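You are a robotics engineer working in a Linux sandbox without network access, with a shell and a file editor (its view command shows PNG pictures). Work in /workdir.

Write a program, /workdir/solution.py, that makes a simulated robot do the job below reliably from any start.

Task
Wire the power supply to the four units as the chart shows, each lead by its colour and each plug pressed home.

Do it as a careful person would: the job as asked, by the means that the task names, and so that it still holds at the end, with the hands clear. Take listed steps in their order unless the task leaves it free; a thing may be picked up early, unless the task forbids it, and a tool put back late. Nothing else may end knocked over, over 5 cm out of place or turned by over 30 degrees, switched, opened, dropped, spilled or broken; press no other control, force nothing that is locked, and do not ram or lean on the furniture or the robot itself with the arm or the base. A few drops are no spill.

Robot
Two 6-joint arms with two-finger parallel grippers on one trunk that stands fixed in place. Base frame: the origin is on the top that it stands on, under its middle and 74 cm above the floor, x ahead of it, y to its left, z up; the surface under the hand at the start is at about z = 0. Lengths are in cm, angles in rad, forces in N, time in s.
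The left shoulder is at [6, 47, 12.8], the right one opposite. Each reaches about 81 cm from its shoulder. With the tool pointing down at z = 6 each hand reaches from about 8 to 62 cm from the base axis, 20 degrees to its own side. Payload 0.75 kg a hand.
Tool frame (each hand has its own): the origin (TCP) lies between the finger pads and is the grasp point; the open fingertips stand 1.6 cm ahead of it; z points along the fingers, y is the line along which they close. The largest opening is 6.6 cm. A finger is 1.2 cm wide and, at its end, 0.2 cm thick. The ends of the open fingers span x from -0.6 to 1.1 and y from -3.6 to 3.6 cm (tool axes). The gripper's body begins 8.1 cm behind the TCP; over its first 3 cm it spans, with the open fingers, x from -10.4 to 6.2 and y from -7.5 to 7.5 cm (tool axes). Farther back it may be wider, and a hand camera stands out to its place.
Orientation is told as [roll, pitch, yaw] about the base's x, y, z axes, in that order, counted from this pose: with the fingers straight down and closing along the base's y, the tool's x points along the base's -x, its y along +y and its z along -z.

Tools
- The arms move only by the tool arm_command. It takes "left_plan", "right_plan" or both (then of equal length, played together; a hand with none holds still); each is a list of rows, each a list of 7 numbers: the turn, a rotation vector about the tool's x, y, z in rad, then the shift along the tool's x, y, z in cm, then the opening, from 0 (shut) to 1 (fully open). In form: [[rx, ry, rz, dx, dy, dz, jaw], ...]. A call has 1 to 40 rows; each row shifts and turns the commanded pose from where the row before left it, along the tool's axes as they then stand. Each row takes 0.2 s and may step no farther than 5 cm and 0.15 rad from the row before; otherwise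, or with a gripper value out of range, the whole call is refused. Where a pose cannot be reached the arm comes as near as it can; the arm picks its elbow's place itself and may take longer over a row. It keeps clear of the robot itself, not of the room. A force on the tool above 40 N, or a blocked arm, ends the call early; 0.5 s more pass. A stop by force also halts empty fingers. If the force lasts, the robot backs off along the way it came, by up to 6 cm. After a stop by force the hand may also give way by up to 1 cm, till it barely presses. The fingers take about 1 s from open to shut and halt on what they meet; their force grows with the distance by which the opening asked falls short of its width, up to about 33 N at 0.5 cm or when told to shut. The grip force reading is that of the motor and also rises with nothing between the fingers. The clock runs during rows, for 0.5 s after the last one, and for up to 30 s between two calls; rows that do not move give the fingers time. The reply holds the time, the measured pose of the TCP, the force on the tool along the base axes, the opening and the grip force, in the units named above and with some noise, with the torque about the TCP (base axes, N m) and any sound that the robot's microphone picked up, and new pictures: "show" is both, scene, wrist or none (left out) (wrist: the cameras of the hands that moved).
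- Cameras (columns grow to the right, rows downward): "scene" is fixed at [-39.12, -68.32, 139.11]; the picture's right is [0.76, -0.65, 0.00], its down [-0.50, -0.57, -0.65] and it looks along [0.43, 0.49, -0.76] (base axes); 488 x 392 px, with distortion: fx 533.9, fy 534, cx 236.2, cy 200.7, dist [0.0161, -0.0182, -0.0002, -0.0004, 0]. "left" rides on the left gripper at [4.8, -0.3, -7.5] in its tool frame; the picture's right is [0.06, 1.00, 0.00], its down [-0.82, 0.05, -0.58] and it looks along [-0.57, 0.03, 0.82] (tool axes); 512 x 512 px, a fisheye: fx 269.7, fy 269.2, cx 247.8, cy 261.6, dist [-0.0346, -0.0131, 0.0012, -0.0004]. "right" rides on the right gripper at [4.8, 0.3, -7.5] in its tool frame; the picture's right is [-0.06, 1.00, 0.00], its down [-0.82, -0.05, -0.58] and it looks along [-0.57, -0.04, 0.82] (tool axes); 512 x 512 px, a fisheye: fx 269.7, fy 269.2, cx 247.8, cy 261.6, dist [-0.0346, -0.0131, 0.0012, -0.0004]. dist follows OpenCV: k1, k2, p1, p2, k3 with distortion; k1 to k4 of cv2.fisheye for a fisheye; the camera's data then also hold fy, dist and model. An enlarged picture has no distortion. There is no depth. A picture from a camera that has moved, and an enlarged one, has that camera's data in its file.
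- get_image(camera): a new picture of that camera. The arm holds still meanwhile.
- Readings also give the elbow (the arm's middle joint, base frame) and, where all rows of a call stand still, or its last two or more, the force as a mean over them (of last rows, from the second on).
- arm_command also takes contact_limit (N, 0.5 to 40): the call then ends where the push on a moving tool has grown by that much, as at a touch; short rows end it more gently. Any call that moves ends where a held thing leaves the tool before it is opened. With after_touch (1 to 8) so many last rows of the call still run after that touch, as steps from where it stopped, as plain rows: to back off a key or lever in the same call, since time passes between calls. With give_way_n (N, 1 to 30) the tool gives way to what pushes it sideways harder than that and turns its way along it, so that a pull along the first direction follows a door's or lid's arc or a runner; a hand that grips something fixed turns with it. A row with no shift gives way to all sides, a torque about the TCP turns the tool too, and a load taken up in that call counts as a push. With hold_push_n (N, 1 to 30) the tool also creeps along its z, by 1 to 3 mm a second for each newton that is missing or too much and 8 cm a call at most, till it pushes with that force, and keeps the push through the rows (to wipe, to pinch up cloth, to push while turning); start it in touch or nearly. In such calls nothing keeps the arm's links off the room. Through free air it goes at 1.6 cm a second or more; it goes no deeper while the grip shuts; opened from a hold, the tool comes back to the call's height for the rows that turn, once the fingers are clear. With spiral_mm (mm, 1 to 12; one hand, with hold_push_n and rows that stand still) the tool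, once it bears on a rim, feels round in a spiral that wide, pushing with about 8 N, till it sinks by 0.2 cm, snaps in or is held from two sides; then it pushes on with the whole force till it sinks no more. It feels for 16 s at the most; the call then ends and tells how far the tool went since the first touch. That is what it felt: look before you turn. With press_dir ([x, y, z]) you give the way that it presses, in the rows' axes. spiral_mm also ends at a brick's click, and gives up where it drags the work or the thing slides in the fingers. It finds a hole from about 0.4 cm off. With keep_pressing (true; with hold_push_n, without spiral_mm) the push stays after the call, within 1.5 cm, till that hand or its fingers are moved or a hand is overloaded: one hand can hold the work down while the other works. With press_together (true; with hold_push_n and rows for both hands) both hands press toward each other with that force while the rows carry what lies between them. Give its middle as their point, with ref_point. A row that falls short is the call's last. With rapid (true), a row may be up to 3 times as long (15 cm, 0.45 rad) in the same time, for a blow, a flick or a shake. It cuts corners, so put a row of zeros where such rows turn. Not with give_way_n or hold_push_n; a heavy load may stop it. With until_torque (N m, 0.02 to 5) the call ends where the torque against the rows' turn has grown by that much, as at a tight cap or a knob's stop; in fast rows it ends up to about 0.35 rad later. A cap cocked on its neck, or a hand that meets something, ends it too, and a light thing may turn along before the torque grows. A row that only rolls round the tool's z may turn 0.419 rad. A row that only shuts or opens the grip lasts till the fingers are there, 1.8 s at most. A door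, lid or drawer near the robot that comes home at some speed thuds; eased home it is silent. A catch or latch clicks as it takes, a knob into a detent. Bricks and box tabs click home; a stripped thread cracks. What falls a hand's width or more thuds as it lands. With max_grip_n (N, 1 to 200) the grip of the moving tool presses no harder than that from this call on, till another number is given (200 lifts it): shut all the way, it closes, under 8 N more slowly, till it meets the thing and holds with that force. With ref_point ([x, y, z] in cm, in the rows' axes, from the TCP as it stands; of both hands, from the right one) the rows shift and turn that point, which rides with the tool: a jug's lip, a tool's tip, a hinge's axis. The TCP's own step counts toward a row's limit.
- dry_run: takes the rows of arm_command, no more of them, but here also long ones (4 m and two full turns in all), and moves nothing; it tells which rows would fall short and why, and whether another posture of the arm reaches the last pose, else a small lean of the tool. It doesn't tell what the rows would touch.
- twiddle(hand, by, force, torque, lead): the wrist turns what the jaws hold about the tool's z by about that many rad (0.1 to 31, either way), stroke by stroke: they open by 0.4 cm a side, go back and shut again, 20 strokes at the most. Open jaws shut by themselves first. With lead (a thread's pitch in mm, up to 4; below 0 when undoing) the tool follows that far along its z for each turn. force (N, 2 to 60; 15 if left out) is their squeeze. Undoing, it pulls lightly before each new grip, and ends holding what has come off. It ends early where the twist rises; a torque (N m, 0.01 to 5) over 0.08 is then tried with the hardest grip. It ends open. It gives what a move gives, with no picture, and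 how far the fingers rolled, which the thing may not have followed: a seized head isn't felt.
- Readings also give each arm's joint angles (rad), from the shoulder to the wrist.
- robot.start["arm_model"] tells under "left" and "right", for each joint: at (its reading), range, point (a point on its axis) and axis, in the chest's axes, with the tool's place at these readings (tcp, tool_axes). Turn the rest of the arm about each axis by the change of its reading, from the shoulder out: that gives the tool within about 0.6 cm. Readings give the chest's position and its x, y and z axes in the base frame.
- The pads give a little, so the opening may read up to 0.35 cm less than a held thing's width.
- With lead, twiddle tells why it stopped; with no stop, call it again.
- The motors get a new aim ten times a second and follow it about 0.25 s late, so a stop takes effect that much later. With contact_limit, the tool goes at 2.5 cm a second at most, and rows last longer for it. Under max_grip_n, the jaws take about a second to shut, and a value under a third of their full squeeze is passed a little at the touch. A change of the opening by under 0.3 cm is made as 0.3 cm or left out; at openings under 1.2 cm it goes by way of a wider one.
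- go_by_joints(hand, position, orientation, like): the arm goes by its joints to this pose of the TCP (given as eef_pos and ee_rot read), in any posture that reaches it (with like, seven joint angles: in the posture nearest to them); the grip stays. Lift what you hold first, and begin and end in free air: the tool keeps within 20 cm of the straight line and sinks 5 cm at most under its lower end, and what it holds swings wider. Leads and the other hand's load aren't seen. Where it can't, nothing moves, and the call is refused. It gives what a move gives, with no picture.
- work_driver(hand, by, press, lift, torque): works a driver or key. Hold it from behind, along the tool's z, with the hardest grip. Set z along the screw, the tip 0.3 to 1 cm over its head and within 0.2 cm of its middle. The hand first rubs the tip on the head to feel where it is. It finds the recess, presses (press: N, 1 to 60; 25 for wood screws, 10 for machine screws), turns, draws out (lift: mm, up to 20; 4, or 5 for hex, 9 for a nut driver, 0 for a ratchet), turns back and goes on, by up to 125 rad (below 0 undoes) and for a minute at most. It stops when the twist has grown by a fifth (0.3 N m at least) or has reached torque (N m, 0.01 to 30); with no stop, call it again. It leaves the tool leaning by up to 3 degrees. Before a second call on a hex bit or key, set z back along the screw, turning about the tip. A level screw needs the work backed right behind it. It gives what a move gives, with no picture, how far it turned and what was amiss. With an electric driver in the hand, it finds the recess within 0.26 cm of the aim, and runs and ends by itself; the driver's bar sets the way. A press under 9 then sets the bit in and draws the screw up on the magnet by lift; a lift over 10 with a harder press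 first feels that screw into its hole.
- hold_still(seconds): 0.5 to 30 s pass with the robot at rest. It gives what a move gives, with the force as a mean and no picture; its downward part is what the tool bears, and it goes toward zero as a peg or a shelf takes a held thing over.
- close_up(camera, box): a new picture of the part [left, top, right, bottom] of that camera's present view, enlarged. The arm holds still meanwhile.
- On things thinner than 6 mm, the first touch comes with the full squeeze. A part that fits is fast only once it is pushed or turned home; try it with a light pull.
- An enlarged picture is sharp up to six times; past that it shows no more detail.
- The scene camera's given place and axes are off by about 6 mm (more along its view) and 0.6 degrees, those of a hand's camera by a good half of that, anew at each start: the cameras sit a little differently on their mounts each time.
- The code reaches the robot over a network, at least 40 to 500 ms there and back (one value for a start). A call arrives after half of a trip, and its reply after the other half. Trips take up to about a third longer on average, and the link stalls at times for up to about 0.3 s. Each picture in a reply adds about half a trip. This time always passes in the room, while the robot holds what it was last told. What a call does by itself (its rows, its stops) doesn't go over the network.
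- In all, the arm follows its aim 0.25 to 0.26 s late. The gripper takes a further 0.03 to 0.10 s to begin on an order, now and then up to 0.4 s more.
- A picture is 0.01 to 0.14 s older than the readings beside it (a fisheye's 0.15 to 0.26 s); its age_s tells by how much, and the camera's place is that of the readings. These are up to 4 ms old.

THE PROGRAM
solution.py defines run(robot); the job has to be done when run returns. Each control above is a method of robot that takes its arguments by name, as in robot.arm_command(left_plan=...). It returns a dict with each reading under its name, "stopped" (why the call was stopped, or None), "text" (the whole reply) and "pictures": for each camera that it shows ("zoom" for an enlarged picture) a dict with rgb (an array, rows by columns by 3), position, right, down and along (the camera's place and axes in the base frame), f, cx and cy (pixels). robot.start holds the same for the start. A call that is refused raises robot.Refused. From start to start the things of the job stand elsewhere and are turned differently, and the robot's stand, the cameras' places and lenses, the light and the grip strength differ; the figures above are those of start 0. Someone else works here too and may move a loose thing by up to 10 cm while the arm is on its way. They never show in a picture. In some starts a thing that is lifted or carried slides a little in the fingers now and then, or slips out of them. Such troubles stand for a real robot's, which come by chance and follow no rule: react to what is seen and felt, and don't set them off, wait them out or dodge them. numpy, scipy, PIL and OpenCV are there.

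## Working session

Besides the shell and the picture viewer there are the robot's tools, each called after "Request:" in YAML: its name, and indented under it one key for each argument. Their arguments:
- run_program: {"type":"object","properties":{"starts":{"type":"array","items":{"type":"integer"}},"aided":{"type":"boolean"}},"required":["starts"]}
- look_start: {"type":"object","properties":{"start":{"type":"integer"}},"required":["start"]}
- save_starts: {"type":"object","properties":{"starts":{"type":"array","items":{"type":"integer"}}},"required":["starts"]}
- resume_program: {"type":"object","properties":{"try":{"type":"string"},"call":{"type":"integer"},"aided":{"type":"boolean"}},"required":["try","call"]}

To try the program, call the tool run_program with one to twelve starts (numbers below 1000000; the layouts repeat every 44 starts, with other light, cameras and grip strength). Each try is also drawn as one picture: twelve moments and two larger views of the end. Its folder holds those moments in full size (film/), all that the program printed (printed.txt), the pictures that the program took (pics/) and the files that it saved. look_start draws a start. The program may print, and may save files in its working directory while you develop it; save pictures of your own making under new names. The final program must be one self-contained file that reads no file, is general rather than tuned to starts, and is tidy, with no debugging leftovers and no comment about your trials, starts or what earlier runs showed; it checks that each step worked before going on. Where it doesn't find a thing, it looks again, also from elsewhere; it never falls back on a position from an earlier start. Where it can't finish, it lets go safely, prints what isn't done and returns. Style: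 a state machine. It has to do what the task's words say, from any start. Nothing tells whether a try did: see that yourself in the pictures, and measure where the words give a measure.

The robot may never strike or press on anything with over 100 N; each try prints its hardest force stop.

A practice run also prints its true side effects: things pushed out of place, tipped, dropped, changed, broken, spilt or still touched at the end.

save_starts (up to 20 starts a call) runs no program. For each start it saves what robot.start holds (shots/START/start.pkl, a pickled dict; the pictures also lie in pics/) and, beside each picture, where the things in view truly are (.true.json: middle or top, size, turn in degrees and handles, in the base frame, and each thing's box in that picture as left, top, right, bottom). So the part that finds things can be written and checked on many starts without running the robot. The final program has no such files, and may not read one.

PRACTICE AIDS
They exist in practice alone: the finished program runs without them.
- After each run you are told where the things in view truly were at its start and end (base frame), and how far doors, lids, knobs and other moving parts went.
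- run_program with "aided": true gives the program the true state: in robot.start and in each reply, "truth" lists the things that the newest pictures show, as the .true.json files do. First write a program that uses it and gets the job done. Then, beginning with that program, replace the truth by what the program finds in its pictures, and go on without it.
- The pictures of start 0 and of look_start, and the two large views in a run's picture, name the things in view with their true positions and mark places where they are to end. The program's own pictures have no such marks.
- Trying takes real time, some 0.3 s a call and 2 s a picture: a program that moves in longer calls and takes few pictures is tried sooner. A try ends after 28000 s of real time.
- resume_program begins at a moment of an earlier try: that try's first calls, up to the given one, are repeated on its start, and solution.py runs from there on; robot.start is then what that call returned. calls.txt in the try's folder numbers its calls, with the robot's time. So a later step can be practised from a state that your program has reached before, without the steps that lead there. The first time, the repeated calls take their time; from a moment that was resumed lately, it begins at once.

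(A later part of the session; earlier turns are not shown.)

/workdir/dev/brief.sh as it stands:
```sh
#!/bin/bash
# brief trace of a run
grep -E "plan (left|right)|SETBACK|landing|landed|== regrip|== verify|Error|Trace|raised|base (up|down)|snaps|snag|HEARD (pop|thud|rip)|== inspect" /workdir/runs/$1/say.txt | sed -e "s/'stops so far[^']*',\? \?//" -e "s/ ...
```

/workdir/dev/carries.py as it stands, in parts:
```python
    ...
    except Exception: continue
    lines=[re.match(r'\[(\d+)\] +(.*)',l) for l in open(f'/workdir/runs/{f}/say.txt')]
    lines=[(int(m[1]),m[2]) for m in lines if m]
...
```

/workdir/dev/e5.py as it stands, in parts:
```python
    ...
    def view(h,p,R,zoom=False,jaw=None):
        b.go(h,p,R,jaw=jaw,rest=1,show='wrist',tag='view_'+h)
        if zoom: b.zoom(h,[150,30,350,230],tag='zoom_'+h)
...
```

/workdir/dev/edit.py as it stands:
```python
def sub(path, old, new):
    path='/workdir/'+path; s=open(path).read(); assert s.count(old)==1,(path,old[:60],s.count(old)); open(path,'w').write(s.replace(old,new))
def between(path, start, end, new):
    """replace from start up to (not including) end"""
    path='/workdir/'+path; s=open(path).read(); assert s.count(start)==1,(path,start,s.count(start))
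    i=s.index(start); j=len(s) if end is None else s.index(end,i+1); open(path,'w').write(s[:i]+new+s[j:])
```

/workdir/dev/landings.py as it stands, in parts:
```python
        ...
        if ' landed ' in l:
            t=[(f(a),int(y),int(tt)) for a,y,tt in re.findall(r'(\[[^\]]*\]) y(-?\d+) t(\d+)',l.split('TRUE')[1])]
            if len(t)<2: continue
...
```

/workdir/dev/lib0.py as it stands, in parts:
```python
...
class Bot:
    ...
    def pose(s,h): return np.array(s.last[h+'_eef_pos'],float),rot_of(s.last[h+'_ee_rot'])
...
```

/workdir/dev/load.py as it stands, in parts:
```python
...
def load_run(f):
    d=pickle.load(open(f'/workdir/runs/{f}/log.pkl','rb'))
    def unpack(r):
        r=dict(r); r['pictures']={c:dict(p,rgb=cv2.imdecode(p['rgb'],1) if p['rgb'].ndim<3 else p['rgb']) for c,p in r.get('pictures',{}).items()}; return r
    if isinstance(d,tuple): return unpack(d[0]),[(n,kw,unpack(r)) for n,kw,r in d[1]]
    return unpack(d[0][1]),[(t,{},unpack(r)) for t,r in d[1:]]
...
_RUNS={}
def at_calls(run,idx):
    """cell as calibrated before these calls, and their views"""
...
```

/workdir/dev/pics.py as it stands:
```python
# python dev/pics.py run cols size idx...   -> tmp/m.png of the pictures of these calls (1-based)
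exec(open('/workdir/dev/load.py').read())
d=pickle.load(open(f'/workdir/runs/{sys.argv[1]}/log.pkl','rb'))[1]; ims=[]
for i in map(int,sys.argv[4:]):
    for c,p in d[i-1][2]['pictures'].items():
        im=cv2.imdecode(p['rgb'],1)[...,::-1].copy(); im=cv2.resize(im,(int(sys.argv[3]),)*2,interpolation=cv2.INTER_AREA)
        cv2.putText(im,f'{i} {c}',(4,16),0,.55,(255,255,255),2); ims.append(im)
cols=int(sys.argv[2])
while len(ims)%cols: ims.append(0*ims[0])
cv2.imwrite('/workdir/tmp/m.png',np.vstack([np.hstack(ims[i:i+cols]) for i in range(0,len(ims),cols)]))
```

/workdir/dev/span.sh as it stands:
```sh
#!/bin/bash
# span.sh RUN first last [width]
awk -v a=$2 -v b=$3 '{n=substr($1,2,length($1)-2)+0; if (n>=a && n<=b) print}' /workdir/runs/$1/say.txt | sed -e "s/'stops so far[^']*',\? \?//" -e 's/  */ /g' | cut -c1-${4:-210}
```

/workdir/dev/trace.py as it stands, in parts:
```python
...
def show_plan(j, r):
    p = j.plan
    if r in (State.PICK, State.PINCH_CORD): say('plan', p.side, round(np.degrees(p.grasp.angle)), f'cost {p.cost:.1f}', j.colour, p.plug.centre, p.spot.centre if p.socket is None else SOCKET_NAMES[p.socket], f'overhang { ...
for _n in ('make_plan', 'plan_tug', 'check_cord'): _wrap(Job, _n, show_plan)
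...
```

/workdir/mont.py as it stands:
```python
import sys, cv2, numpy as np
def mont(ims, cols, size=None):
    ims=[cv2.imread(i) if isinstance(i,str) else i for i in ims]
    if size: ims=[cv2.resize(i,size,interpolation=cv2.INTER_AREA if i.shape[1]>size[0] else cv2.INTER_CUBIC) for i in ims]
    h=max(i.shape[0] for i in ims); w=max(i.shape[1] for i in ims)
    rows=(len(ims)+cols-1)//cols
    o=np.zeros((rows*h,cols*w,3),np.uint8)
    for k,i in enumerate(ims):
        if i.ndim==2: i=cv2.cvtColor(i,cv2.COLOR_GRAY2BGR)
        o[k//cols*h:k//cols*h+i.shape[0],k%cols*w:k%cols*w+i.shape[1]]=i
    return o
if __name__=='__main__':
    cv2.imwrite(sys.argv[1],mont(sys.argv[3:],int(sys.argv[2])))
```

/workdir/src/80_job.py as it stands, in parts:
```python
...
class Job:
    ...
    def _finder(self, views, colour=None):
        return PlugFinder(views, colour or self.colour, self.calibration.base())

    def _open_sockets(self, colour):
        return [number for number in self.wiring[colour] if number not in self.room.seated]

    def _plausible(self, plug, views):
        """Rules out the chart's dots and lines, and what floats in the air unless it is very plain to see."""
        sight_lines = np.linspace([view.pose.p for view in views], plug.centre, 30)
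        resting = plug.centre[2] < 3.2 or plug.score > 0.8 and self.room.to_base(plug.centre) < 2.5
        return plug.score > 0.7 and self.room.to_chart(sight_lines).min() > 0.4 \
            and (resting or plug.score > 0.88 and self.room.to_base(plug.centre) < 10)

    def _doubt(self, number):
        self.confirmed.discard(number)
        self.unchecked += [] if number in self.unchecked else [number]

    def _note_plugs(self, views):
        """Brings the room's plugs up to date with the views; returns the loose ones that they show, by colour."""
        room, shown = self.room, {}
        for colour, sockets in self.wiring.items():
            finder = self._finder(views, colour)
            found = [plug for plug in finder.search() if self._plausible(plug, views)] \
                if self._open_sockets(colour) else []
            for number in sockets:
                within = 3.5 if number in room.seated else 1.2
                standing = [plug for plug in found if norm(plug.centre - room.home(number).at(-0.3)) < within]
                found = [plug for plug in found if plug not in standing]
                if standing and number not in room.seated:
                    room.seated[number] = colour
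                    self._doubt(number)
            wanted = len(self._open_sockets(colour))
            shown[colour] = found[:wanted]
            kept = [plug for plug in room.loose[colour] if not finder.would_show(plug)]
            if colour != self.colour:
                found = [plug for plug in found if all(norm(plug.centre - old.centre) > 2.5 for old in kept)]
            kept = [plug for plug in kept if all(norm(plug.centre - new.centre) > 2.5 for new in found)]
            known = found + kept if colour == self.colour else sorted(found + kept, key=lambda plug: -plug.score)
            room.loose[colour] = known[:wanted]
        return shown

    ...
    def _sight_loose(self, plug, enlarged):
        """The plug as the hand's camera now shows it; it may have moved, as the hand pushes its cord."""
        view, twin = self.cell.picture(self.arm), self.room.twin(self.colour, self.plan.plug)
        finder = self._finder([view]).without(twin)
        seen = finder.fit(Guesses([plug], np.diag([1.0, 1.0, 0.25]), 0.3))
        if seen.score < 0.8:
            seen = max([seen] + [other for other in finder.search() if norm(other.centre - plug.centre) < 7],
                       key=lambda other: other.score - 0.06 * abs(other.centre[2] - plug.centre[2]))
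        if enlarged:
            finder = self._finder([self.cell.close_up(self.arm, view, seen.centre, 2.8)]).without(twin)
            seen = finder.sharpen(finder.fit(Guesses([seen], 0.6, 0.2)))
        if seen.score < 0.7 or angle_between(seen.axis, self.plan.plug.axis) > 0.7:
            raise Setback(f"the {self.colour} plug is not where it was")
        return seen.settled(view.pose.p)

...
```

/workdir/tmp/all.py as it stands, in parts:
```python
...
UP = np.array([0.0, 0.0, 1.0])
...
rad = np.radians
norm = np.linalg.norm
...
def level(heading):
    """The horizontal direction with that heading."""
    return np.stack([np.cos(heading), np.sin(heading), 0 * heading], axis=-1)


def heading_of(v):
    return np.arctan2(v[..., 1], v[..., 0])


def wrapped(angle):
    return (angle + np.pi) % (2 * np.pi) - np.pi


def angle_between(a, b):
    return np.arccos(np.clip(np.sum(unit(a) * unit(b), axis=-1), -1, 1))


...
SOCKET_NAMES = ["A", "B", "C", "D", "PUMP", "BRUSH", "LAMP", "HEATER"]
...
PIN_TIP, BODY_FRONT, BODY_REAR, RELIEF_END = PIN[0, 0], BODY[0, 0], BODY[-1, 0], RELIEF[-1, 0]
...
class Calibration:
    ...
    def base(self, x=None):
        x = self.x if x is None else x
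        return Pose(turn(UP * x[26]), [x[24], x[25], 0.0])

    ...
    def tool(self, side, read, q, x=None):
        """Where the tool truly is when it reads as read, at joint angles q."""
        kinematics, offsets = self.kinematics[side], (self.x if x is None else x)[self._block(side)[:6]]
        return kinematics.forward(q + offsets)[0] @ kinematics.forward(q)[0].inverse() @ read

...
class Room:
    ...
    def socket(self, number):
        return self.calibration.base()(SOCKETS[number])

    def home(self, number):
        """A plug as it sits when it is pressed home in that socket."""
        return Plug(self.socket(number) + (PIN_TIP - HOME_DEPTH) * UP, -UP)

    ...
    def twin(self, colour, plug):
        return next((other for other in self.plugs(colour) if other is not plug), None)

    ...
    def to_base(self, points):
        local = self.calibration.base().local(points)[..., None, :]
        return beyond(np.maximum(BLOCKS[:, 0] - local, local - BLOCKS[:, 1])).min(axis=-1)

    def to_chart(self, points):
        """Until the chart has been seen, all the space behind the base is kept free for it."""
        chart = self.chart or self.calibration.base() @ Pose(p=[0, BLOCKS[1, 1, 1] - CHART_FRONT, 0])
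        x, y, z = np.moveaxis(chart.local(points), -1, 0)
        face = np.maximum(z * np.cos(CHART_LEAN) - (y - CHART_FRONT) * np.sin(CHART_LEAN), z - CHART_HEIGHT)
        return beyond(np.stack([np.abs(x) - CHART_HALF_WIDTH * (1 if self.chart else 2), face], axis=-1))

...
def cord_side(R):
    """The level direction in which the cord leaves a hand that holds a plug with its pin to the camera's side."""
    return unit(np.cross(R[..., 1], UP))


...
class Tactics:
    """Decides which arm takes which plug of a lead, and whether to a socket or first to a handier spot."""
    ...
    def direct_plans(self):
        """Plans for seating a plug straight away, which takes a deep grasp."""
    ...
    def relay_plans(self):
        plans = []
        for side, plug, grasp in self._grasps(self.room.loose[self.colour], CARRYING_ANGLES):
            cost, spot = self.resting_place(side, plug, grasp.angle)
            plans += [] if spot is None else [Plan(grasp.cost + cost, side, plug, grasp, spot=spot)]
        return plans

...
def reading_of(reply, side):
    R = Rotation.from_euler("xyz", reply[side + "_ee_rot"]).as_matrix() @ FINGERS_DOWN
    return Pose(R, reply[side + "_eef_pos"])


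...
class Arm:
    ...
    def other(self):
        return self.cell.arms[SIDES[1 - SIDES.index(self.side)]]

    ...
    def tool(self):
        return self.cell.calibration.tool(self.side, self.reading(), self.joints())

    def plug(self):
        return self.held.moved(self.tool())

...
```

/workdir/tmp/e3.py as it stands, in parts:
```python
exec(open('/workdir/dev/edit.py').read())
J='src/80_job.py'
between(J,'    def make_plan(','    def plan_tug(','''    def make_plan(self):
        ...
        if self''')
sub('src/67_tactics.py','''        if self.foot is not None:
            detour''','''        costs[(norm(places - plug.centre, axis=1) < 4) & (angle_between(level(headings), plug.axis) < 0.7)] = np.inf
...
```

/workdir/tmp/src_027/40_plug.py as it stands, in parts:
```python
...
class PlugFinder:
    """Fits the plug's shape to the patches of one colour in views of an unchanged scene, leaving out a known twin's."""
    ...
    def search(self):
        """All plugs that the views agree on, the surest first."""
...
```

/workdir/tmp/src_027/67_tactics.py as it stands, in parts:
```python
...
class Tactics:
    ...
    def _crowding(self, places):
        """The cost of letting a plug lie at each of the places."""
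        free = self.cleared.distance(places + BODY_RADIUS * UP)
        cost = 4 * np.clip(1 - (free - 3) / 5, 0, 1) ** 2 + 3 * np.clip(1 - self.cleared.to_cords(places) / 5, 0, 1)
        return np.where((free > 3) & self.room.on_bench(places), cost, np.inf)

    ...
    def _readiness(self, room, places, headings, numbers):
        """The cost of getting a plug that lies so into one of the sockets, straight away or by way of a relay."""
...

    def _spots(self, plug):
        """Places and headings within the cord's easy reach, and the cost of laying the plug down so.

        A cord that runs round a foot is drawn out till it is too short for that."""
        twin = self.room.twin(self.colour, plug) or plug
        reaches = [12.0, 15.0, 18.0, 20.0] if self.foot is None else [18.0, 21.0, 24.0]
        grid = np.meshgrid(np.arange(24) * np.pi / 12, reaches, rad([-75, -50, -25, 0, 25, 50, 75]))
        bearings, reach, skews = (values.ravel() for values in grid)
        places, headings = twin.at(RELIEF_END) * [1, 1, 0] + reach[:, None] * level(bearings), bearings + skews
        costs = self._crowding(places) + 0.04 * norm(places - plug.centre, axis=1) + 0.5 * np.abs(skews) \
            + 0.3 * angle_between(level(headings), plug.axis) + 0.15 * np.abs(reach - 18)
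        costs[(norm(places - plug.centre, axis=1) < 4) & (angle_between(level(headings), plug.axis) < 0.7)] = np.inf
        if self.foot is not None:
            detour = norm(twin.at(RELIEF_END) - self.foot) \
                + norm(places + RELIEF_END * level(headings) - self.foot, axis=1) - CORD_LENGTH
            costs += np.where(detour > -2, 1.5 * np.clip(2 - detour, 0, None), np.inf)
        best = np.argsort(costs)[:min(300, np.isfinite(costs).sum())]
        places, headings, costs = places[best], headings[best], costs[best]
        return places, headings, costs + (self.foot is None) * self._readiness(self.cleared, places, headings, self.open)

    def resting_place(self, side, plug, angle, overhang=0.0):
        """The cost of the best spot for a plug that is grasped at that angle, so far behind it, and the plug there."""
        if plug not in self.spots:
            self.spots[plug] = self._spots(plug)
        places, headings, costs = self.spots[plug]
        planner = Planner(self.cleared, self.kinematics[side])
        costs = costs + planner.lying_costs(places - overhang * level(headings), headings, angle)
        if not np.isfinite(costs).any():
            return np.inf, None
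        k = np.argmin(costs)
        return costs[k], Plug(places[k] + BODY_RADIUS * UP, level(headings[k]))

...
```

```bash
cd /workdir && sed -n 251,285p src/40_plug.py; cat > dev/t_pair.py <<'E'
exec(open('/workdir/dev/load.py').read())
def f(p): return f'{p.centre}{p.axis} s{p.score:.2f}'
V='-v' in sys.argv
if V:
    of=PlugFinder.fit; op=PlugFinder._pair
    def fit(s,g):
        r=of(s,g); print('    fit',len(g.x),'twin' if s.twin else '',f(r)); return r
    PlugFinder.fit=fit
for idx in ([227,229,231],[233,235],[237,239],[241,243],[253,255,257],[259,261])[:3 if V else 9]:
    cell,views,tr=at_calls('027_start13',idx)
    t=time.time(); r=PlugFinder(views,'red',cell.calibration.base()).search()
    print(idx,[f(p) for p in r if p.centre[0]<45],round(time.time()-t,1))
E
python dev/t_pair.py -v | cut -c1-150
```

```text
        return [first, second] if distinct and min(first.score, second.score) > max(0.75, plug.score) else []

    def search(self):
        """All plugs that the views agree on, the surest first."""
        heights = np.arange(0.65, 9.5, 0.35)
        starts = []
        for view in self.views:
            for pixel, size in zip(*view.blobs(self.colour)):
                points = np.array([view.on_plane(pixel, height) for height in heights])
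                thickness = (size + 0.4) * norm(points - view.pose.p, axis=1) / view.focal[0]
                agreement = -4 * np.abs(thickness - BODY_RADIUS) - 0.02 * heights
                for other in self.views:
                    depth = other.sample(other.colour_depth(self.colour), other.pixels(points), -9)
                    agreement += self._seen(other, points) * np.clip(
                        depth * norm(points - other.pose.p, axis=1) / other.focal[0], -0.6, 0.6)
                k = np.argmax(agreement)
                if 0.38 < thickness[k] < 1.1:
                    starts.append((agreement[k], points[k]))
        headings = np.arange(8) * np.pi / 4
        axes = [-UP] + [[np.cos(heading), np.sin(heading), -dip] for heading in headings for dip in (0, 1)]
        tried, plugs = [], []
        for _, start in sorted(starts, key=lambda pair: -pair[0]):
            if len(tried) < 8 and all(norm(start - point) > 1.1 for point in tried + [p.centre for p in plugs]):
                tried.append(start)
                plugs.append(self.fit(Guesses([Plug(start, axis) for axis in axes], 2.0, 3.0)))
        best, found = max(plugs, key=lambda plug: plug.score, default=None), []
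        if best is not None and 0.3 < best.score < 0.85 and best.centre[2] < 2.5:
            plugs += self._pair(best)
        for plug in sorted(plugs, key=lambda plug: -plug.score):
            if plug.score > 0.6 and all(norm(plug.centre - other.centre) > 1.15 for other in found):
                found.append(plug)
        return found
    fit 17  [ 33.02 -11.5    0.64][-0.98 -0.19  0.07] s0.61
    fit 17  [55.87 -4.74  5.8 ][-0.82 -0.54  0.2 ] s0.61
    fit 17  [83.86 16.45  2.2 ][0.31 0.88 0.35] s0.66
    fit 17  [80.42 11.72  1.7 ][ 0.15 -0.73 -0.67] s0.62
    fit 17  [ 32.36 -11.52   1.55][ 0.42 -0.76 -0.49] s0.14
    fit 17  [59.74  0.07  4.27][ 0.43  0.77 -0.46] s0.01
    fit 17  [73.01  5.72  0.46][0.84 0.28 0.47] s0.58
    fit 32 twin [83.61 16.94  2.61][ 0.73  0.65 -0.19] s0.54
    fit 9 twin [83.66 15.77  1.94][ 0.16 -0.73 -0.66] s0.54
    fit 9 twin [83.67 17.    2.75][ 0.76  0.62 -0.21] s0.80
[227, 229, 231] ['[ 33.02 -11.5    0.64][-0.98 -0.19  0.07] s0.61'] 2.9
    fit 17  [32.66 -9.99  0.64][-0.91 -0.4  -0.03] s0.62
    fit 17  [ 32.5  -11.36   2.17][-0.73  0.17 -0.66] s0.35
    fit 17  [56.81 -4.37  5.72][ 0.42  0.64 -0.65] s0.79
    fit 17  [60.74 -3.55  1.45][ 0.73  0.33 -0.6 ] s0.85
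[233, 235] ['[32.66 -9.99  0.64][-0.91 -0.4  -0.03] s0.62'] 0.9
    fit 17  [32.63 -9.99  0.64][-0.92 -0.4  -0.01] s0.60
    fit 17  [ 32.97 -11.55   0.67][-0.99 -0.16  0.03] s0.69
    fit 17  [ 33.59 -12.16   2.52][0.62 0.78 0.07] s0.18
    fit 17  [60.8  -3.73  1.49][ 0.74  0.27 -0.62] s0.85
    fit 32 twin [60.45 -3.8   1.82][ 0.67  0.35 -0.65] s0.09
    fit 9 twin [60.97 -3.83  1.68][-0.98  0.02  0.22] s0.08
    fit 9 twin [60.49 -3.61  1.65][-0.6  -0.51  0.61] s0.02
[237, 239] ['[ 32.97 -11.55   0.67][-0.99 -0.16  0.03] s0.69', '[32.63 -9.99  0.64][-0.92 -0.4  -0.01] s0.60'] 1.4
```

```bash
cd /workdir && python - <<'E'
exec(open('dev/edit.py').read())
sub('src/40_plug.py','''    def search(self):
        """All plugs that the views agree on, the surest first."""''','''    def search(self, possible):
        """All plugs that the views agree on at places that are possible, the surest first."""''')
sub('src/40_plug.py','if 0.38 < thickness[k] < 1.1:','if 0.38 < thickness[k] < 1.1 and possible(points[k]):')
sub('src/40_plug.py','''        best, found = max(plugs,''','''        plugs = [plug for plug in plugs if possible(plug.centre)]
        best, found = max(plugs,''')
between('src/80_job.py','''    def _plausible(self, plug, views):''','''    def _doubt(''','''    def _plausible(self, plug):
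        """Rules out what floats in the air, unless it is very plain to see."""
        resting = plug.centre[2] < 3.2 or plug.score > 0.8 and self.room.to_base(plug.centre) < 2.5
        return plug.score > 0.7 and (resting or plug.score > 0.88 and self.room.to_base(plug.centre) < 10)

''')
sub('src/80_job.py','''        room, shown = self.room, {}
        for colour, sockets in self.wiring.items():
            finder = self._finder(views, colour)
            found = [plug for plug in finder.search() if self._plausible(plug, views)] \\
                if self._open_sockets(colour) else []
''','''        room, shown = self.room, {}

        def off_the_chart(point):
            return room.to_chart(np.linspace([view.pose.p for view in views], point, 30)).min() > 0.4

        for colour, sockets in self.wiring.items():
            finder = self._finder(views, colour)
            found = list(filter(self._plausible, finder.search(off_the_chart))) if self._open_sockets(colour) else []
''')
sub('src/80_job.py','''            seen = max([seen] + [other for other in finder.search() if norm(other.centre - plug.centre) < 7],''','''            seen = max([seen] + finder.search(lambda point: norm(point - plug.centre) < 7),''')
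sub('dev/t_pair.py','.search()','.search(lambda q: cell.room.to_chart(np.linspace([v.pose.p for v in views],q,30)).min()>.4)')
E
grep -n "search\|_plausible" dev/trace.py dev/hook.py; python dev/t_pair.py | cut -c1-170; dev/brief.sh 027_start11 140 | uniq | sed -n 1,60p
```

```text
[227, 229, 231] ['[32.67 -9.89  0.58][-0.92 -0.4  -0.01] s0.92', '[ 33.06 -11.5    0.65][-0.98 -0.19  0.07] s0.92'] 1.7
[233, 235] ['[ 33.01 -11.54   0.71][-0.99 -0.16  0.03] s0.96', '[32.69 -9.98  0.67][-0.91 -0.41 -0.01] s0.95'] 1.2
[237, 239] ['[ 32.98 -11.54   0.63][-0.99 -0.16  0.01] s0.98', '[32.64 -9.99  0.63][-0.91 -0.41 -0.02] s0.97'] 1.3
[241, 243] ['[32.7  -9.97  0.63][-0.92 -0.39 -0.02] s0.94', '[ 33.02 -11.56   0.64][-0.99 -0.17  0.03] s0.94'] 1.2
[253, 255, 257] ['[ 33.02 -11.52   0.72][-0.99 -0.16  0.05] s0.95', '[32.68 -9.93  0.65][-0.92 -0.4   0.01] s0.95'] 2.1
[259, 261] ['[ 32.89 -11.46   0.64][-0.99 -0.15 -0.01] s0.69', '[32.57 -9.92  0.74][-0.92 -0.4  -0.03] s0.67'] 0.8
[32] plan left 105 cost 5.9 yellow [36.38 29.77 0.35] [28.66 40.73 0.64] 
[53] plan left 52 cost 7.4 yellow [28.93 40.58 0.61] HEATER 
[67] landing [12.19 9.74 0.64] cs -151 bearing 140
[68] landed TRUE [24.7, -1.5, 10.0] y-67 t3 [10.4, 5.3, 1.0] y46 t71
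[89] plan right -70 cost 29.5 yellow [10.6 5.13 0.27] [11.08 12.94 0.64] 
[112] plan left 58 cost 3.2 yellow [13.54 9.06 0.81] C 
[147] plan left 52 cost 6.2 blue [11.18 27.76 0.61] PUMP 
[161] landing [34.09 33.33 0.64] cs 9 bearing 60
[162] landed TRUE [35.3, 30.6, 1.7] y7 t45 [25.5, 18.1, 10.1] y83 t2
[220] plan left 52 cost 2.8 blue [35.48 30.49 0.53] B 
[241] !! SETBACK pick the blue plug is not where it was []
[252] plan left 52 cost 3.3 blue [23.44 31.68 0.91] B 
[280] !! SETBACK pick the blue plug keeps moving away []
[288] plan left 52 cost 4.9 blue [19.18 29.65 0.83] B 
[362] plan right -70 cost 6.1 green [ 27.36 -24.41 0.48] [ 12.48 -20.66 0.64] 
[383] plan right 52 cost 11.9 green [ 12.7 -20.32 0.56] D 
[397] landing [ 28.74 -17.41 0.64] cs 130 bearing -110
[398] landed TRUE [26.0, -11.8, 1.5] y143 t61 [34.3, -1.8, 10.1] y-146 t1
[458] plan left 52 cost 5.8 green [ 26.34 -11.74 1.41] BRUSH 
[512] plan right 90 cost 6.1 red [ 20.44 -12.09 0.79] [ 7.58 -17.18 0.64] 
[545] plan left 52 cost 12.6 red [ 7.6 -17.2 0.69] A 
[560] landing [45.81 31.23 0.64] cs -21 bearing 50
[561] landed TRUE [43.8, 27.6, 1.1] y-10 t65 [34.7, 17.9, 10.1] y68 t1
[619] plan left -105 cost 8.8 red [43.8 27.46 0.46] [22.21 30.92 0.64] 
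[640] plan left 105 cost 7.9 red [25.86 26.78 0.7 ] [22.17 30.97 0.64] 
[661] plan left 105 cost 8.1 red [24.24 29.4 0.44] [22.15 31.01 0.64] 
[682] plan left 105 cost 7.9 red [23.44 30. 0.5 ] [22.14 31.01 0.64] 
[703] wall 3408
```

```bash
cd /workdir && dev/span.sh 027_start11 615 703 200 | grep -E "note red|plan " ; cat > dev/t_why.py <<'E'
# t_why.py run colour call call : plans from these views
exec(open('/workdir/dev/load.py').read())
run,colour=sys.argv[1:3]
cell,views,tr=at_calls(run,list(map(int,sys.argv[3:])))
room=cell.room
wiring=_RUNS[run][1][0]['wiring']
found=PlugFinder(views,colour,cell.calibration.base()).search(lambda q: room.to_chart(np.linspace([v.pose.p for v in views],q,30)).min()>.4)
found=[p for p in found if all(norm(p.centre-room.home(n).centre)>2 for n in room.seated)]
room.loose[colour]=found[:sum(n not in room.seated for n in wiring[colour])]
print({SOCKET_NAMES[n]:room.socket(n) for n in wiring[colour]},[(p.centre,round(np.degrees(heading_of(p.axis)))) for p in room.loose[colour]])
T=Tactics(room,colour,wiring[colour])
for kind,plans in (('direct',T.direct_plans()),('relay',T.relay_plans())):
    for p in sorted(plans,key=by_cost)[:4]:
        print(kind,round(p.cost,1),p.side,round(np.degrees(p.grasp.angle)),'g',round(p.grasp.cost,1),SOCKET_NAMES[p.socket] if p.spot is None else (p.spot.centre,round(np.degrees(heading_of(p.spot.axis)))))
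E
python dev/t_why.py 027_start11 red 659 661; python dev/t_why.py 027_start11 red 680 682
```

```text
[619] note red ['[43.8 27.46 0.46] ax[-0.17 0.99 -0.05] s0.94'] 1 TRUE [43.9, 27.3, 0.8] y4 t86 [34.8, 18.0, 6.0] y60 t1
[619] == make_plan red t=755 wall=3055
[619] plan left -105 cost 8.8 red [43.8 27.46 0.46] [22.21 30.92 0.64] 
[640] note red ['[25.86 26.78 0.7 ] ax[-0.77 0.64 0.01] s0.96'] 1 TRUE [25.8, 26.7, 0.7] y50 t90 [34.8, 18.0, 6.0] y60 t1
[640] == make_plan red t=779 wall=3146
[640] plan left 105 cost 7.9 red [25.86 26.78 0.7 ] [22.17 30.97 0.64] 
[661] note red ['[24.24 29.4 0.44] ax[-0.79 0.61 -0.02] s0.98'] 1 TRUE [24.3, 29.2, 0.6] y52 t90 [34.8, 18.0, 6.0] y60 t1
[661] == make_plan red t=803 wall=3228
[661] plan left 105 cost 8.1 red [24.24 29.4 0.44] [22.15 31.01 0.64] 
[682] note red ['[23.44 30. 0.5 ] ax[-0.78 0.62 0. ] s0.98'] 1 TRUE [23.5, 29.8, 0.6] y51 t90 [34.8, 18.0, 6.0] y60 t1
[682] == make_plan red t=827 wall=3316
[682] plan left 105 cost 7.9 red [23.44 30. 0.5 ] [22.14 31.01 0.64] 
[703] note red ['[23.36 29.95 0.56] ax[-0.79 0.61 0. ] s0.98'] 1 TRUE [23.4, 29.7, 0.6] y52 t90 [34.8, 18.0, 6.0] y60 t0
[703] == make_plan red t=851 wall=3408
{'A': array([34.88, 18.28,  4.6 ]), 'LAMP': array([25.14,  5.33,  4.6 ])} [(array([24.24, 29.4 ,  0.44]), 142)]
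relay 8.1 left 105 g 1.5 (array([22.15, 31.01,  0.64]), -175)
relay 8.5 left 90 g 2.0 (array([22.15, 31.01,  0.64]), -175)
relay 11.5 left -90 g 5.0 (array([22.15, 31.01,  0.64]), -175)
relay 11.8 left 70 g 5.2 (array([22.15, 31.01,  0.64]), -175)
{'A': array([34.87, 18.28,  4.6 ]), 'LAMP': array([25.14,  5.33,  4.6 ])} [(array([23.44, 30.  ,  0.5 ]), 142)]
relay 7.9 left 105 g 1.3 (array([22.14, 31.01,  0.64]), -175)
relay 8.1 left 90 g 1.6 (array([22.14, 31.01,  0.64]), -175)
relay 10.7 left 70 g 4.2 (array([22.14, 31.01,  0.64]), -175)
relay 10.9 left -90 g 4.4 (array([22.14, 31.01,  0.64]), -175)
```

```bash
cd /workdir && grep -n "relay" dev/trace.py; cat > dev/relays.py <<'E'
exec(open('/workdir/dev/load.py').read())
import re
def trues(t): return [(np.array(eval(a)),float(y),float(k)) for a,y,k in re.findall(r'(\[[^\]]*\]) y(-?\d+) t(\d+)',t.split('TRUE')[1])]
rows=[]
for f in sys.argv[1:]:
    f=f.replace('runs/','')
    try: first,d=pickle.load(open(f'/workdir/runs/{f}/log.pkl','rb'))
    except Exception: continue
    L=[(int(m[1]),m[2]) for m in (re.match(r'\[(\d+)\] +(.*)',l) for l in open(f'/workdir/runs/{f}/say.txt')) if m]
    for k,(n,t) in enumerate(L):
        if not t.startswith('== relay'): continue
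        colour=t.split()[2]
        plan=next(b for a,b in L[k::-1] if b.startswith('plan '))
        g=next(((a,b) for a,b in L[k+1:k+4] if b.startswith('grip')),None)
        note=next((b for a,b in L[k+1:] if b.startswith('note '+colour) and a<n+40),None)
        if g is None or note is None or 'LIFT' in plan or 'overhang' in plan: continue
        side=plan.split()[1]; ang=float(plan.split()[2]); tool=reading_of(d[g[0]-1][2],side)
        h=heading_of(-np.sign(ang)*cord_side(tool.R)); at=tool(UP)
        T=trues(note)
        if len(T)<2: continue
        T.sort(key=lambda x:norm(x[0]-at)); (p,y,tl),(q,qy,_)=T
        anchor=q if q[2]>5 else q+RELIEF_END*level(rad(qy+90))
        b=heading_of(at-anchor); h2=rad(y+90)
        rows.append((q[2]>5,np.degrees(wrapped(h-b)),np.degrees(wrapped(h2-b)),norm((at-anchor)[:2]),norm((p-anchor)[:2]),norm((p-at)[:2]),f[:3]+'_'+f[9:],n))
for seated in (True,False):
    print('seated' if seated else 'loose','skew planned>got (reach planned>got) miss')
    print(' | '.join(f'{r[1]:.0f}>{r[2]:.0f} ({r[3]:.0f}>{r[4]:.0f}) {r[5]:.0f}' for r in sorted(rows,key=lambda r:r[1]) if r[0]==seated))
E
python dev/relays.py runs/01[6-9]_start* runs/02[0-7]_start*
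```

```text
seated skew planned>got (reach planned>got) miss
-78>-10 (18>14) 4 | -77>-10 (18>14) 4 | -76>-158 (18>20) 3 | -73>4 (17>13) 5 | -51>-149 (14>9) 5 | -49>-172 (17>18) 2 | -48>63 (18>14) 5 | -38>142 (18>18) 0 | -33>154 (20>12) 8 | -28>-35 (19>16) 4 | -26>-68 (18>18) 0 | -26>123 (14>13) 3 | -25>-69 (18>17) 1 | -25>-162 (18>16) 2 | -23>-23 (20>12) 9 | -22>6 (20>22) 3 | -22>-36 (20>8) 12 | -6>51 (23>18) 5 | 31>14 (12>7) 5 | 51>150 (18>18) 2 | 52>10 (19>23) 3 | 52>136 (19>21) 2 | 52>143 (20>20) 0 | 52>6 (18>16) 2 | 53>6 (18>16) 1 | 53>7 (18>15) 3 | 73>21 (18>21) 5 | 74>-155 (18>15) 3
loose skew planned>got (reach planned>got) miss
-153>-2 (7>6) 0 | -60>-59 (5>5) 0 | -53>-61 (10>9) 1 | -48>-62 (7>7) 0 | -46>-61 (11>11) 1 | -42>-60 (12>12) 1 | -42>-52 (13>13) 0 | -40>-43 (13>12) 1 | -40>-47 (9>8) 1 | -38>-37 (15>15) 1 | -33>-51 (12>12) 0 | -32>-50 (14>14) 1 | -30>-45 (9>8) 1 | -30>-50 (13>13) 0 | -26>-51 (12>12) 1 | -16>-51 (12>11) 1 | -15>-50 (12>10) 2 | -13>-42 (15>15) 1 | -10>-11 (5>5) 0 | -8>77 (12>14) 5 | -5>-33 (16>15) 1 | -4>-18 (16>16) 0 | -2>-14 (18>17) 1 | -1>-32 (16>16) 1 | -1>-34 (12>11) 1 | -1>-39 (11>10) 1 | 0>-5 (5>4) 1 | 15>-32 (15>15) 0 | 22>38 (16>16) 0 | 28>51 (14>15) 1 | 47>56 (10>10) 0 | 50>58 (10>10) 1 | 50>58 (10>10) 1 | 59>59 (11>10) 0 | 65>63 (13>13) 1
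```

```bash
cd /workdir && python - <<'E'
exec(open('dev/edit.py').read())
between('src/67_tactics.py','''    def _spots(self, plug):''','''    def resting_place(''','''    def _spots(self, plug):
        """Places and headings within the cord's easy reach, and the cost of laying the plug down so.

        A cord that runs round a foot is drawn out till it is too short for that. One that arches from a seated twin
        swings the plug into line, however it was laid."""
        end = (self.room.twin(self.colour, plug) or plug).at(RELIEF_END)
        reaches = [12.0, 15.0, 18.0, 20.0] if self.foot is None else [18.0, 21.0, 24.0]
        bearings, reach = (values.ravel() for values in np.meshgrid(np.arange(24) * np.pi / 12, reaches))
        places, skews = end * [1, 1, 0] + reach[:, None] * level(bearings), rad([-75, -50, -25, 0, 25, 50, 75])
        costs = self._crowding(places) + 0.15 * np.abs(reach - 18)
        free = np.isfinite(costs)
        places, headings = np.repeat(places[free], len(skews), axis=0), (bearings[free, None] + skews).ravel()
        moved, turned = norm(places - plug.centre, axis=1), angle_between(level(headings), plug.axis)
        costs = (costs[free, None] + 0.5 * np.abs(skews)).ravel() + 0.04 * moved + 0.3 * turned
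        costs[moved < 6 if len(self.open) == 1 else (moved < 4) & (turned < 0.7)] = np.inf
        if self.foot is not None:
            detour = norm(end - self.foot) + norm(places + RELIEF_END * level(headings) - self.foot, axis=1)
            spare = np.clip(CORD_LENGTH + 2 - detour, 0, None)
            return places, headings, costs + np.where(spare < 4, 1.5 * spare, np.inf)
        ready = self._readiness(self.cleared, places, headings, self.open)
        if len(self.open) == 1:
            ready = np.repeat(ready.reshape(-1, len(skews)) @ [0, 0.12, 0.23, 0.3, 0.23, 0.12, 0], len(skews))
        return places, headings, costs + ready

''')
E
python dev/t_why.py 027_start11 red 617 619; python dev/t_why.py 027_start11 red 680 682; dev/span.sh 027_start11 220 300 190 | grep -E "loose|plan |SETB"; python dev/pics.py 027_start11 4 400 223 225 228 232 255 257 260 264
```

```text
{'A': array([34.94, 18.19,  4.6 ]), 'LAMP': array([25.17,  5.26,  4.6 ])} [(array([43.8 , 27.46,  0.46]), 100)]
relay 9.3 left -105 g 1.2 (array([34.94, 38.19,  0.64]), 90)
relay 9.3 left -90 g 1.4 (array([34.94, 38.19,  0.64]), 90)
relay 9.4 left 105 g 1.3 (array([34.94, 38.19,  0.64]), 90)
relay 9.5 left 90 g 1.5 (array([34.94, 38.19,  0.64]), 90)
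{'A': array([34.87, 18.28,  4.6 ]), 'LAMP': array([25.14,  5.33,  4.6 ])} [(array([23.44, 30.  ,  0.5 ]), 142)]
relay 9.2 left 105 g 1.3 (array([29.7 , 37.6 ,  0.64]), 105)
relay 9.5 left 90 g 1.6 (array([29.7 , 37.6 ,  0.64]), 105)
relay 12.2 left 70 g 4.2 (array([29.7 , 37.6 ,  0.64]), 130)
relay 12.2 left -90 g 4.4 (array([29.7 , 37.6 ,  0.64]), 105)
[220] == make_plan blue t=297 wall=992
[220] plan left 52 cost 2.8 blue [35.48 30.49 0.53] B 
[222] loose [35.44 30.54 0.76] ax[-0.09 0.94 -0.34] s0.97 inhand [0.28 0.18 7.96] F 0.9 TRUE [35.4, 30.2, 1.1] y-5 t65 [25.6, 18.4, 6.0] y84 t3
[224] loose [35.46 30.53 0.89] ax[-0.09 0.91 -0.42] s0.97 inhand [ 0.35 -0.27 4.48] F 4.0 TRUE [35.4, 30.2, 1.1] y-5 t65 [25.6, 18.4, 6.0] y84 t3
[229] loose [34.33 32.66 0.99] ax[-0.14 0.95 -0.27] s0.97 inhand [ 2.34 -0.87 1.62] F -4.5 TRUE [34.3, 32.4, 1.0] y-2 t75 [25.6, 18.4, 6.0] y84 t3
[231] loose [33.64 33.95 0.64] ax[-0.11 0.97 -0.24] s0.97 inhand [ 1.06 -0.44 3.35] F -5.0 TRUE [33.8, 33.4, 0.9] y-3 t77 [25.6, 18.4, 6.0] y84 t3
[233] loose [33.17 34.5 0.64] ax[-0.1 0.98 -0.19] s0.93 inhand [ 0.82 -0.66 3.08] F -3.9 TRUE [32.5, 35.0, 0.9] y-1 t80 [25.6, 18.4, 6.0] y84 t3
[235] loose [31.99 35.73 0.64] ax[-0.08 0.99 -0.11] s0.95 inhand [ 1.4 -1.15 3.22] F -5.0 TRUE [31.6, 35.8, 0.8] y-2 t85 [25.6, 18.4, 6.0] y84 t3
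[237] loose [31.04 36.66 0.64] ax[-0.03 1. -0.06] s0.94 inhand [ 0.88 -1.07 3.4 ] F -2.8 TRUE [30.9, 36.5, 0.6] y-1 t90 [25.6, 18.4, 6.0] y84 t2
[239] loose [27.96 38.87 0.64] ax[-0.05 0.98 -0.17] s0.97 inhand [ 2.14 -2.82 3.81] F -3.6 TRUE [26.6, 38.8, 0.7] y6 t90 [25.6, 18.4, 6.0] y84 t2
[241] !! SETBACK pick the blue plug is not where it was []
[252] == make_plan blue t=333 wall=1145
[252] plan left 52 cost 3.3 blue [23.44 31.68 0.91] B 
[254] loose [23.43 31.64 0.93] ax[-0.79 0.53 -0.33] s0.97 inhand [0.04 0.01 8.16] F -1.9 TRUE [23.5, 31.4, 0.9] y43 t79 [25.5, 18.4, 6.0] y84 t2
[256] loose [23.45 31.71 0.71] ax[-0.8 0.54 -0.27] s0.96 inhand [0.34 0.28 4.82] F 5.0 TRUE [23.5, 31.4, 0.9] y43 t79 [25.5, 18.4, 6.0] y84 t2
[261] loose [23.04 31.79 0.64] ax[-0.78 0.63 -0.04] s0.97 inhand [ 0.47 -0.17 1.5 ] F 5.2 TRUE [23.0, 31.6, 0.7] y49 t89 [25.5, 18.4, 6.0] y84 t2
[264] loose [22.18 32.08 0.64] ax[-0.74 0.67 -0.01] s0.97 inhand [ 1.08 -0.5 1.61] F 7.8 TRUE [22.2, 31.9, 0.7] y48 t90 [25.5, 18.4, 6.0] y84 t2
[266] loose [21.59 32.38 0.64] ax[-0.69 0.7 0.21] s0.95 inhand [ 0.42 -0.02 2.55] F 1.2 TRUE [21.7, 32.2, 0.7] y45 t90 [25.5, 18.4, 6.0] y84 t2
[270] loose [21.07 32.6 0.64] ax[-0.71 0.7 -0. ] s0.97 inhand [ 0.85 -0.26 1.95] F 10.4 TRUE [21.1, 32.4, 0.7] y45 t90 [25.5, 18.4, 6.0] y84 t2
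[273] loose [19.85 33.12 0.64] ax[-0.79 0.62 -0.01] s0.97 inhand [ 1.79 -0.71 1.74] F 11.8 TRUE [19.9, 32.9, 0.7] y51 t90 [25.5, 18.4, 6.0] y84 t1
[276] loose [18.88 33.29 0.64] ax[-0.82 0.57 -0.01] s0.97 inhand [ 1.67 -0.66 1.61] F 12.4 TRUE [18.9, 33.1, 0.6] y55 t90 [25.5, 18.4, 6.0] y84 t1
[279] loose [18.13 33.3 0.64] ax[-0.81 0.58 -0.02] s0.97 inhand [ 1.36 -0.64 1.49] F 13.8 TRUE [18.1, 33.2, 0.6] y53 t90 [25.5, 18.4, 6.0] y84 t1
[280] !! SETBACK pick the blue plug keeps moving away []
[288] == make_plan blue t=364 wall=1289
[288] plan left 52 cost 4.9 blue [19.18 29.65 0.83] B 
[290] loose [19.2 29.73 0.64] ax[-0.92 0.34 -0.21] s0.97 inhand [0.04 0.37 9.08] F 5.4 TRUE [19.2, 29.4, 0.7] y61 t87 [25.5, 18.4, 6.0] y84 t1
[292] loose [19.03 29.69 0.64] ax[-0.92 0.36 -0.16] s0.97 inhand [ 0.32 -0.24 3.92] F -3.7 TRUE [19.2, 29.4, 0.7] y61 t87 [25.5, 18.4, 6.0] y84 t1
[297] loose [18.59 29.73 0.64] ax[-0.91 0.41 -0.01] s0.97 inhand [ 0.5 -0.14 1.78] F 5.1 TRUE [18.6, 29.5, 0.7] y65 t90 [25.5, 18.4, 6.0] y84 t1
[300] loose [18.54 29.76 0.64] ax[-0.91 0.42 -0.01] s0.96 inhand [ 0.43 -0.09 1.73] F 7.8 TRUE [18.5, 29.6, 0.7] y64 t90 [25.5, 18.4, 6.0] y84 t1
```

```bash
cd /workdir && python dev/pics.py 027_start11 4 400 222 224 228 235 254 256 260 272
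```

```text
(no output)
```

View /workdir/tmp/m.png

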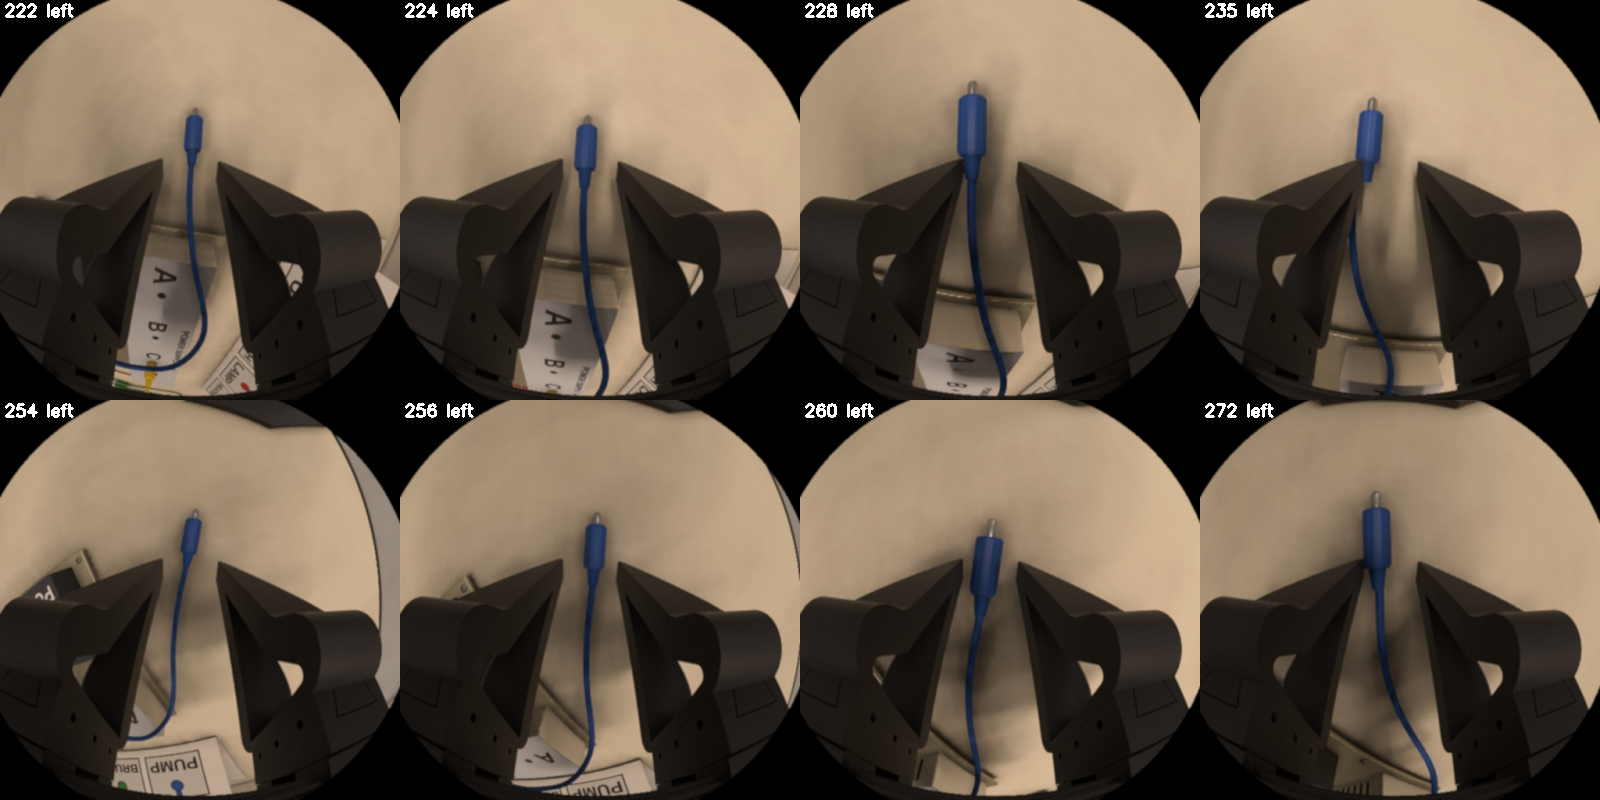

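```bash
cd /workdir && for s in 14 17 18; do echo "-- $s"; dev/brief.sh 027_start$s 125 | grep -v "landed\|landing" | uniq ; done; echo -- 13;  dev/brief.sh 027_start13 125 | tail -12
```

```text
-- 14
[46] plan left 64 cost 9.7 yellow [17.58 21.18 0.71] HEATER 
[87] plan left 52 cost 3.3 yellow [14.04 4.55 1.11] C 
[127] plan left 58 cost 6.3 blue [39.38 39.44 0.48] PUMP 
[166] plan left 52 cost 2.4 blue [39.5 31.55 1.71] B 
[203] plan right 52 cost 10.5 green [ 11.76 -13.51 0.54] D 
[244] plan left 52 cost 4.2 green [25.71 -9.68 1.49] BRUSH 
[256] !! SETBACK pick the green plug is not where it was []
[265] plan left 58 cost 5.2 green [27.61 -9.21 1.25] BRUSH 
[309] plan right -90 cost 6.4 red [18.73 -9.19 0.51] [ 5.02 -13.75 0.64] 
[333] plan left 58 cost 12.9 red [ 5.27 -13.71 0.71] A 
[348] !! SETBACK carry the red plug cannot be seated as it is held []
[361] plan left 58 cost 11.2 red [ 25.36 -11.82 0.66] A 
[404] plan left 105 cost 32.5 red [53.4 22.94 0.89] [30.98 34.44 0.64] 
[437] plan left -90 cost 7.6 red [34.03 31.42 0.62] [30.96 34.45 0.64] 
[458] plan left 64 cost 12.6 red [33.39 31.32 0.71] LAMP 
[486] == verify red t=853 wall=2865
[490] == verify red t=860 wall=2882
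[491] wall 2888
-- 17
[40] plan left -70 cost 6.4 yellow [16.6 18.99 0.67] [ 5.9 10.59 0.64] LIFT right [ 9.9 -8.24 4.94]
[74] raised [-0.04 0.49 1.63] [-4.8, -6.2, -24.1] 5.6
[75] base up [([34.0, 13.0, 3.1], -92.0, 5)] TRUE [16.1, 23.3, 0.7] y95 t90 [16.0, 19.5, 3.8] y93 t91
[87] base down [([34.0, 12.9, 2.3], -91.0, 0)] TRUE [7.4, 26.4, 0.7] y54 t90 [6.1, 11.3, 0.7] y120 t90
[91] plan left 52 cost 7.0 yellow [ 6.13 11.15 0.76] HEATER 
[133] plan right -90 cost 5.3 red [18.25 0.67 0.73] [ 8.52 -15.91 0.64] LIFT left [-9.9 -7.9 5. ]
[178] !! SETBACK raise_base the base does not lift []
[188] base down [([34.0, 12.8, 2.3], -91.0, 0)] TRUE [18.3, 4.9, 0.7] y86 t90 [17.5, -0.7, 0.7] y97 t90
[202] plan left 64 cost 11.6 yellow [19.02 1.94 0.8 ] C 
[223] !! SETBACK carry the yellow plug cannot be seated as it is held []
[235] plan left 58 cost 6.3 yellow [19.17 9.21 0.75] C 
[271] plan left 52 cost 6.4 blue [23.28 41.28 0.56] PUMP 
[309] plan left 44 cost 3.3 blue [38.12 36.04 1.56] B 
[350] plan right 44 cost 11.7 green [ 20.84 -11.27 0.77] D 
[387] plan right 64 cost 9.9 green [ 46.75 -10.4 0.85] BRUSH 
[421] plan right 90 cost 6.0 red [17.54 -0.59 0.72] [ 11.58 -10.77 0.64] 
[442] plan left 58 cost 11.3 red [ 11.5 -10.83 0.75] A 
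[484] plan left -105 cost 8.2 red [52.04 30.62 0.65] [26.54 35.65 0.64] 
[505] plan left 58 cost 4.1 red [26.32 38.19 1.11] LAMP 
[539] == verify red t=759 wall=2762
[543] == verify red t=764 wall=2777
[544] wall 2781
-- 18
[51] plan right 90 cost 3.6 green [ 14.28 -10.91 0.7 ] [ 4.71 -21.79 0.64] LIFT left [-9.9 -7.9 5. ]
[87] !! SETBACK raise_base the base does not lift []
[97] base down [([27.5, 11.8, 2.3], -88.0, 0)] TRUE [12.0, -7.6, 0.7] y125 t90 [14.2, -11.0, 0.7] y125 t90
[107] plan right 90 cost 3.6 green [ 14.02 -10.89 0.66] [ 4.71 -21.73 0.64] LIFT left [-9.9 -7.9 5. ]
[143] !! SETBACK raise_base the base does not lift []
[153] base down [([27.4, 11.8, 2.3], -88.0, 0)] TRUE [12.0, -7.6, 0.7] y125 t90 [14.0, -10.8, 0.7] y121 t90
[168] plan left 58 cost 8.9 yellow [11.65 31.12 0.65] HEATER 
[205] plan left 58 cost 5.8 yellow [10.61 7.33 0.76] C 
[230] !! SETBACK pick the yellow plug keeps moving away []
[241] plan left 58 cost 4.6 yellow [10.35 19.39 0.75] C 
[277] plan left 52 cost 5.4 blue [26.24 36.41 0.66] PUMP 
[347] plan left 52 cost 4.0 blue [32.65 39.25 0.62] B 
[360] !! SETBACK pick the blue plug is not where it was []
[367] plan left 52 cost 2.6 blue [34.36 39.02 1.23] B 
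[403] plan right 90 cost 5.9 green [ 13.84 -10.8 0.71] [ 4.71 -21.87 0.64] 
[424] plan right 52 cost 11.4 green [ 4.6 -21.62 0.75] D 
[460] plan left 52 cost 4.0 green [20.61 -7.67 1.17] BRUSH 
[497] plan right -105 cost 7.4 red [ 30.69 -11.88 0.67] [ 18.63 -19.86 0.64] 
[521] plan right -90 cost 6.3 red [ 18.63 -19.06 0.52] [ 8.63 -17.51 0.64] 
[545] plan left 36 cost 16.4 red [ 8.89 -17.49 0.94] A 
[557] !! SETBACK pick the left arm was stopped ['stopped in row 2 (left hand): the held thing left the tool; the commanded po
[566] plan left 36 cost 17.4 red [ 9.46 -17.66 1.43] A 
[577] !! SETBACK pick the left arm was stopped ['stopped in row 1 (left hand): the held thing left the tool; the commanded po
[588] plan right 58 cost 19.4 red [18.99 -4.71 0.58] LAMP 
[627] plan left 58 cost 8.2 red [30.1 -6.04 1.42] A 
[659] == verify red t=988 wall=3261
[663] == verify red t=995 wall=3277
[664] wall 3287
-- 13
[581] plan right 58 cost 11.0 green [ 30.64 -21.82 0.61] D 
[595] landing [ 28.36 -14.02 0.64] cs 120 bearing -140
[596] landed TRUE [41.3, -3.0, 9.1] y-158 t2 [33.4, -12.3, 1.2] y-150 t63
[617] plan right 58 cost 7.3 green [ 32.86 -12.88 1.08] BRUSH 
[638] !! SETBACK pick the fingers meet something beside the green plug []
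[645] plan right 52 cost 6.9 green [ 32.92 -12.85 1.22] BRUSH 
[649] !! SETBACK pick the green plug lies too close to something []
[656] plan right 52 cost 8.7 green [ 32.91 -12.91 1.03] BRUSH 
[660] !! SETBACK pick the green plug lies too close to something []
[673] plan right 105 cost 15.8 green [ 32.91 -12.92 1.06] [ 27.25 -17.27 0.64] overhang 9.3 
[691] plan right 58 cost 5.0 green [ 33.24 -19.76 0.45] BRUSH 
[708] wall 3320
```

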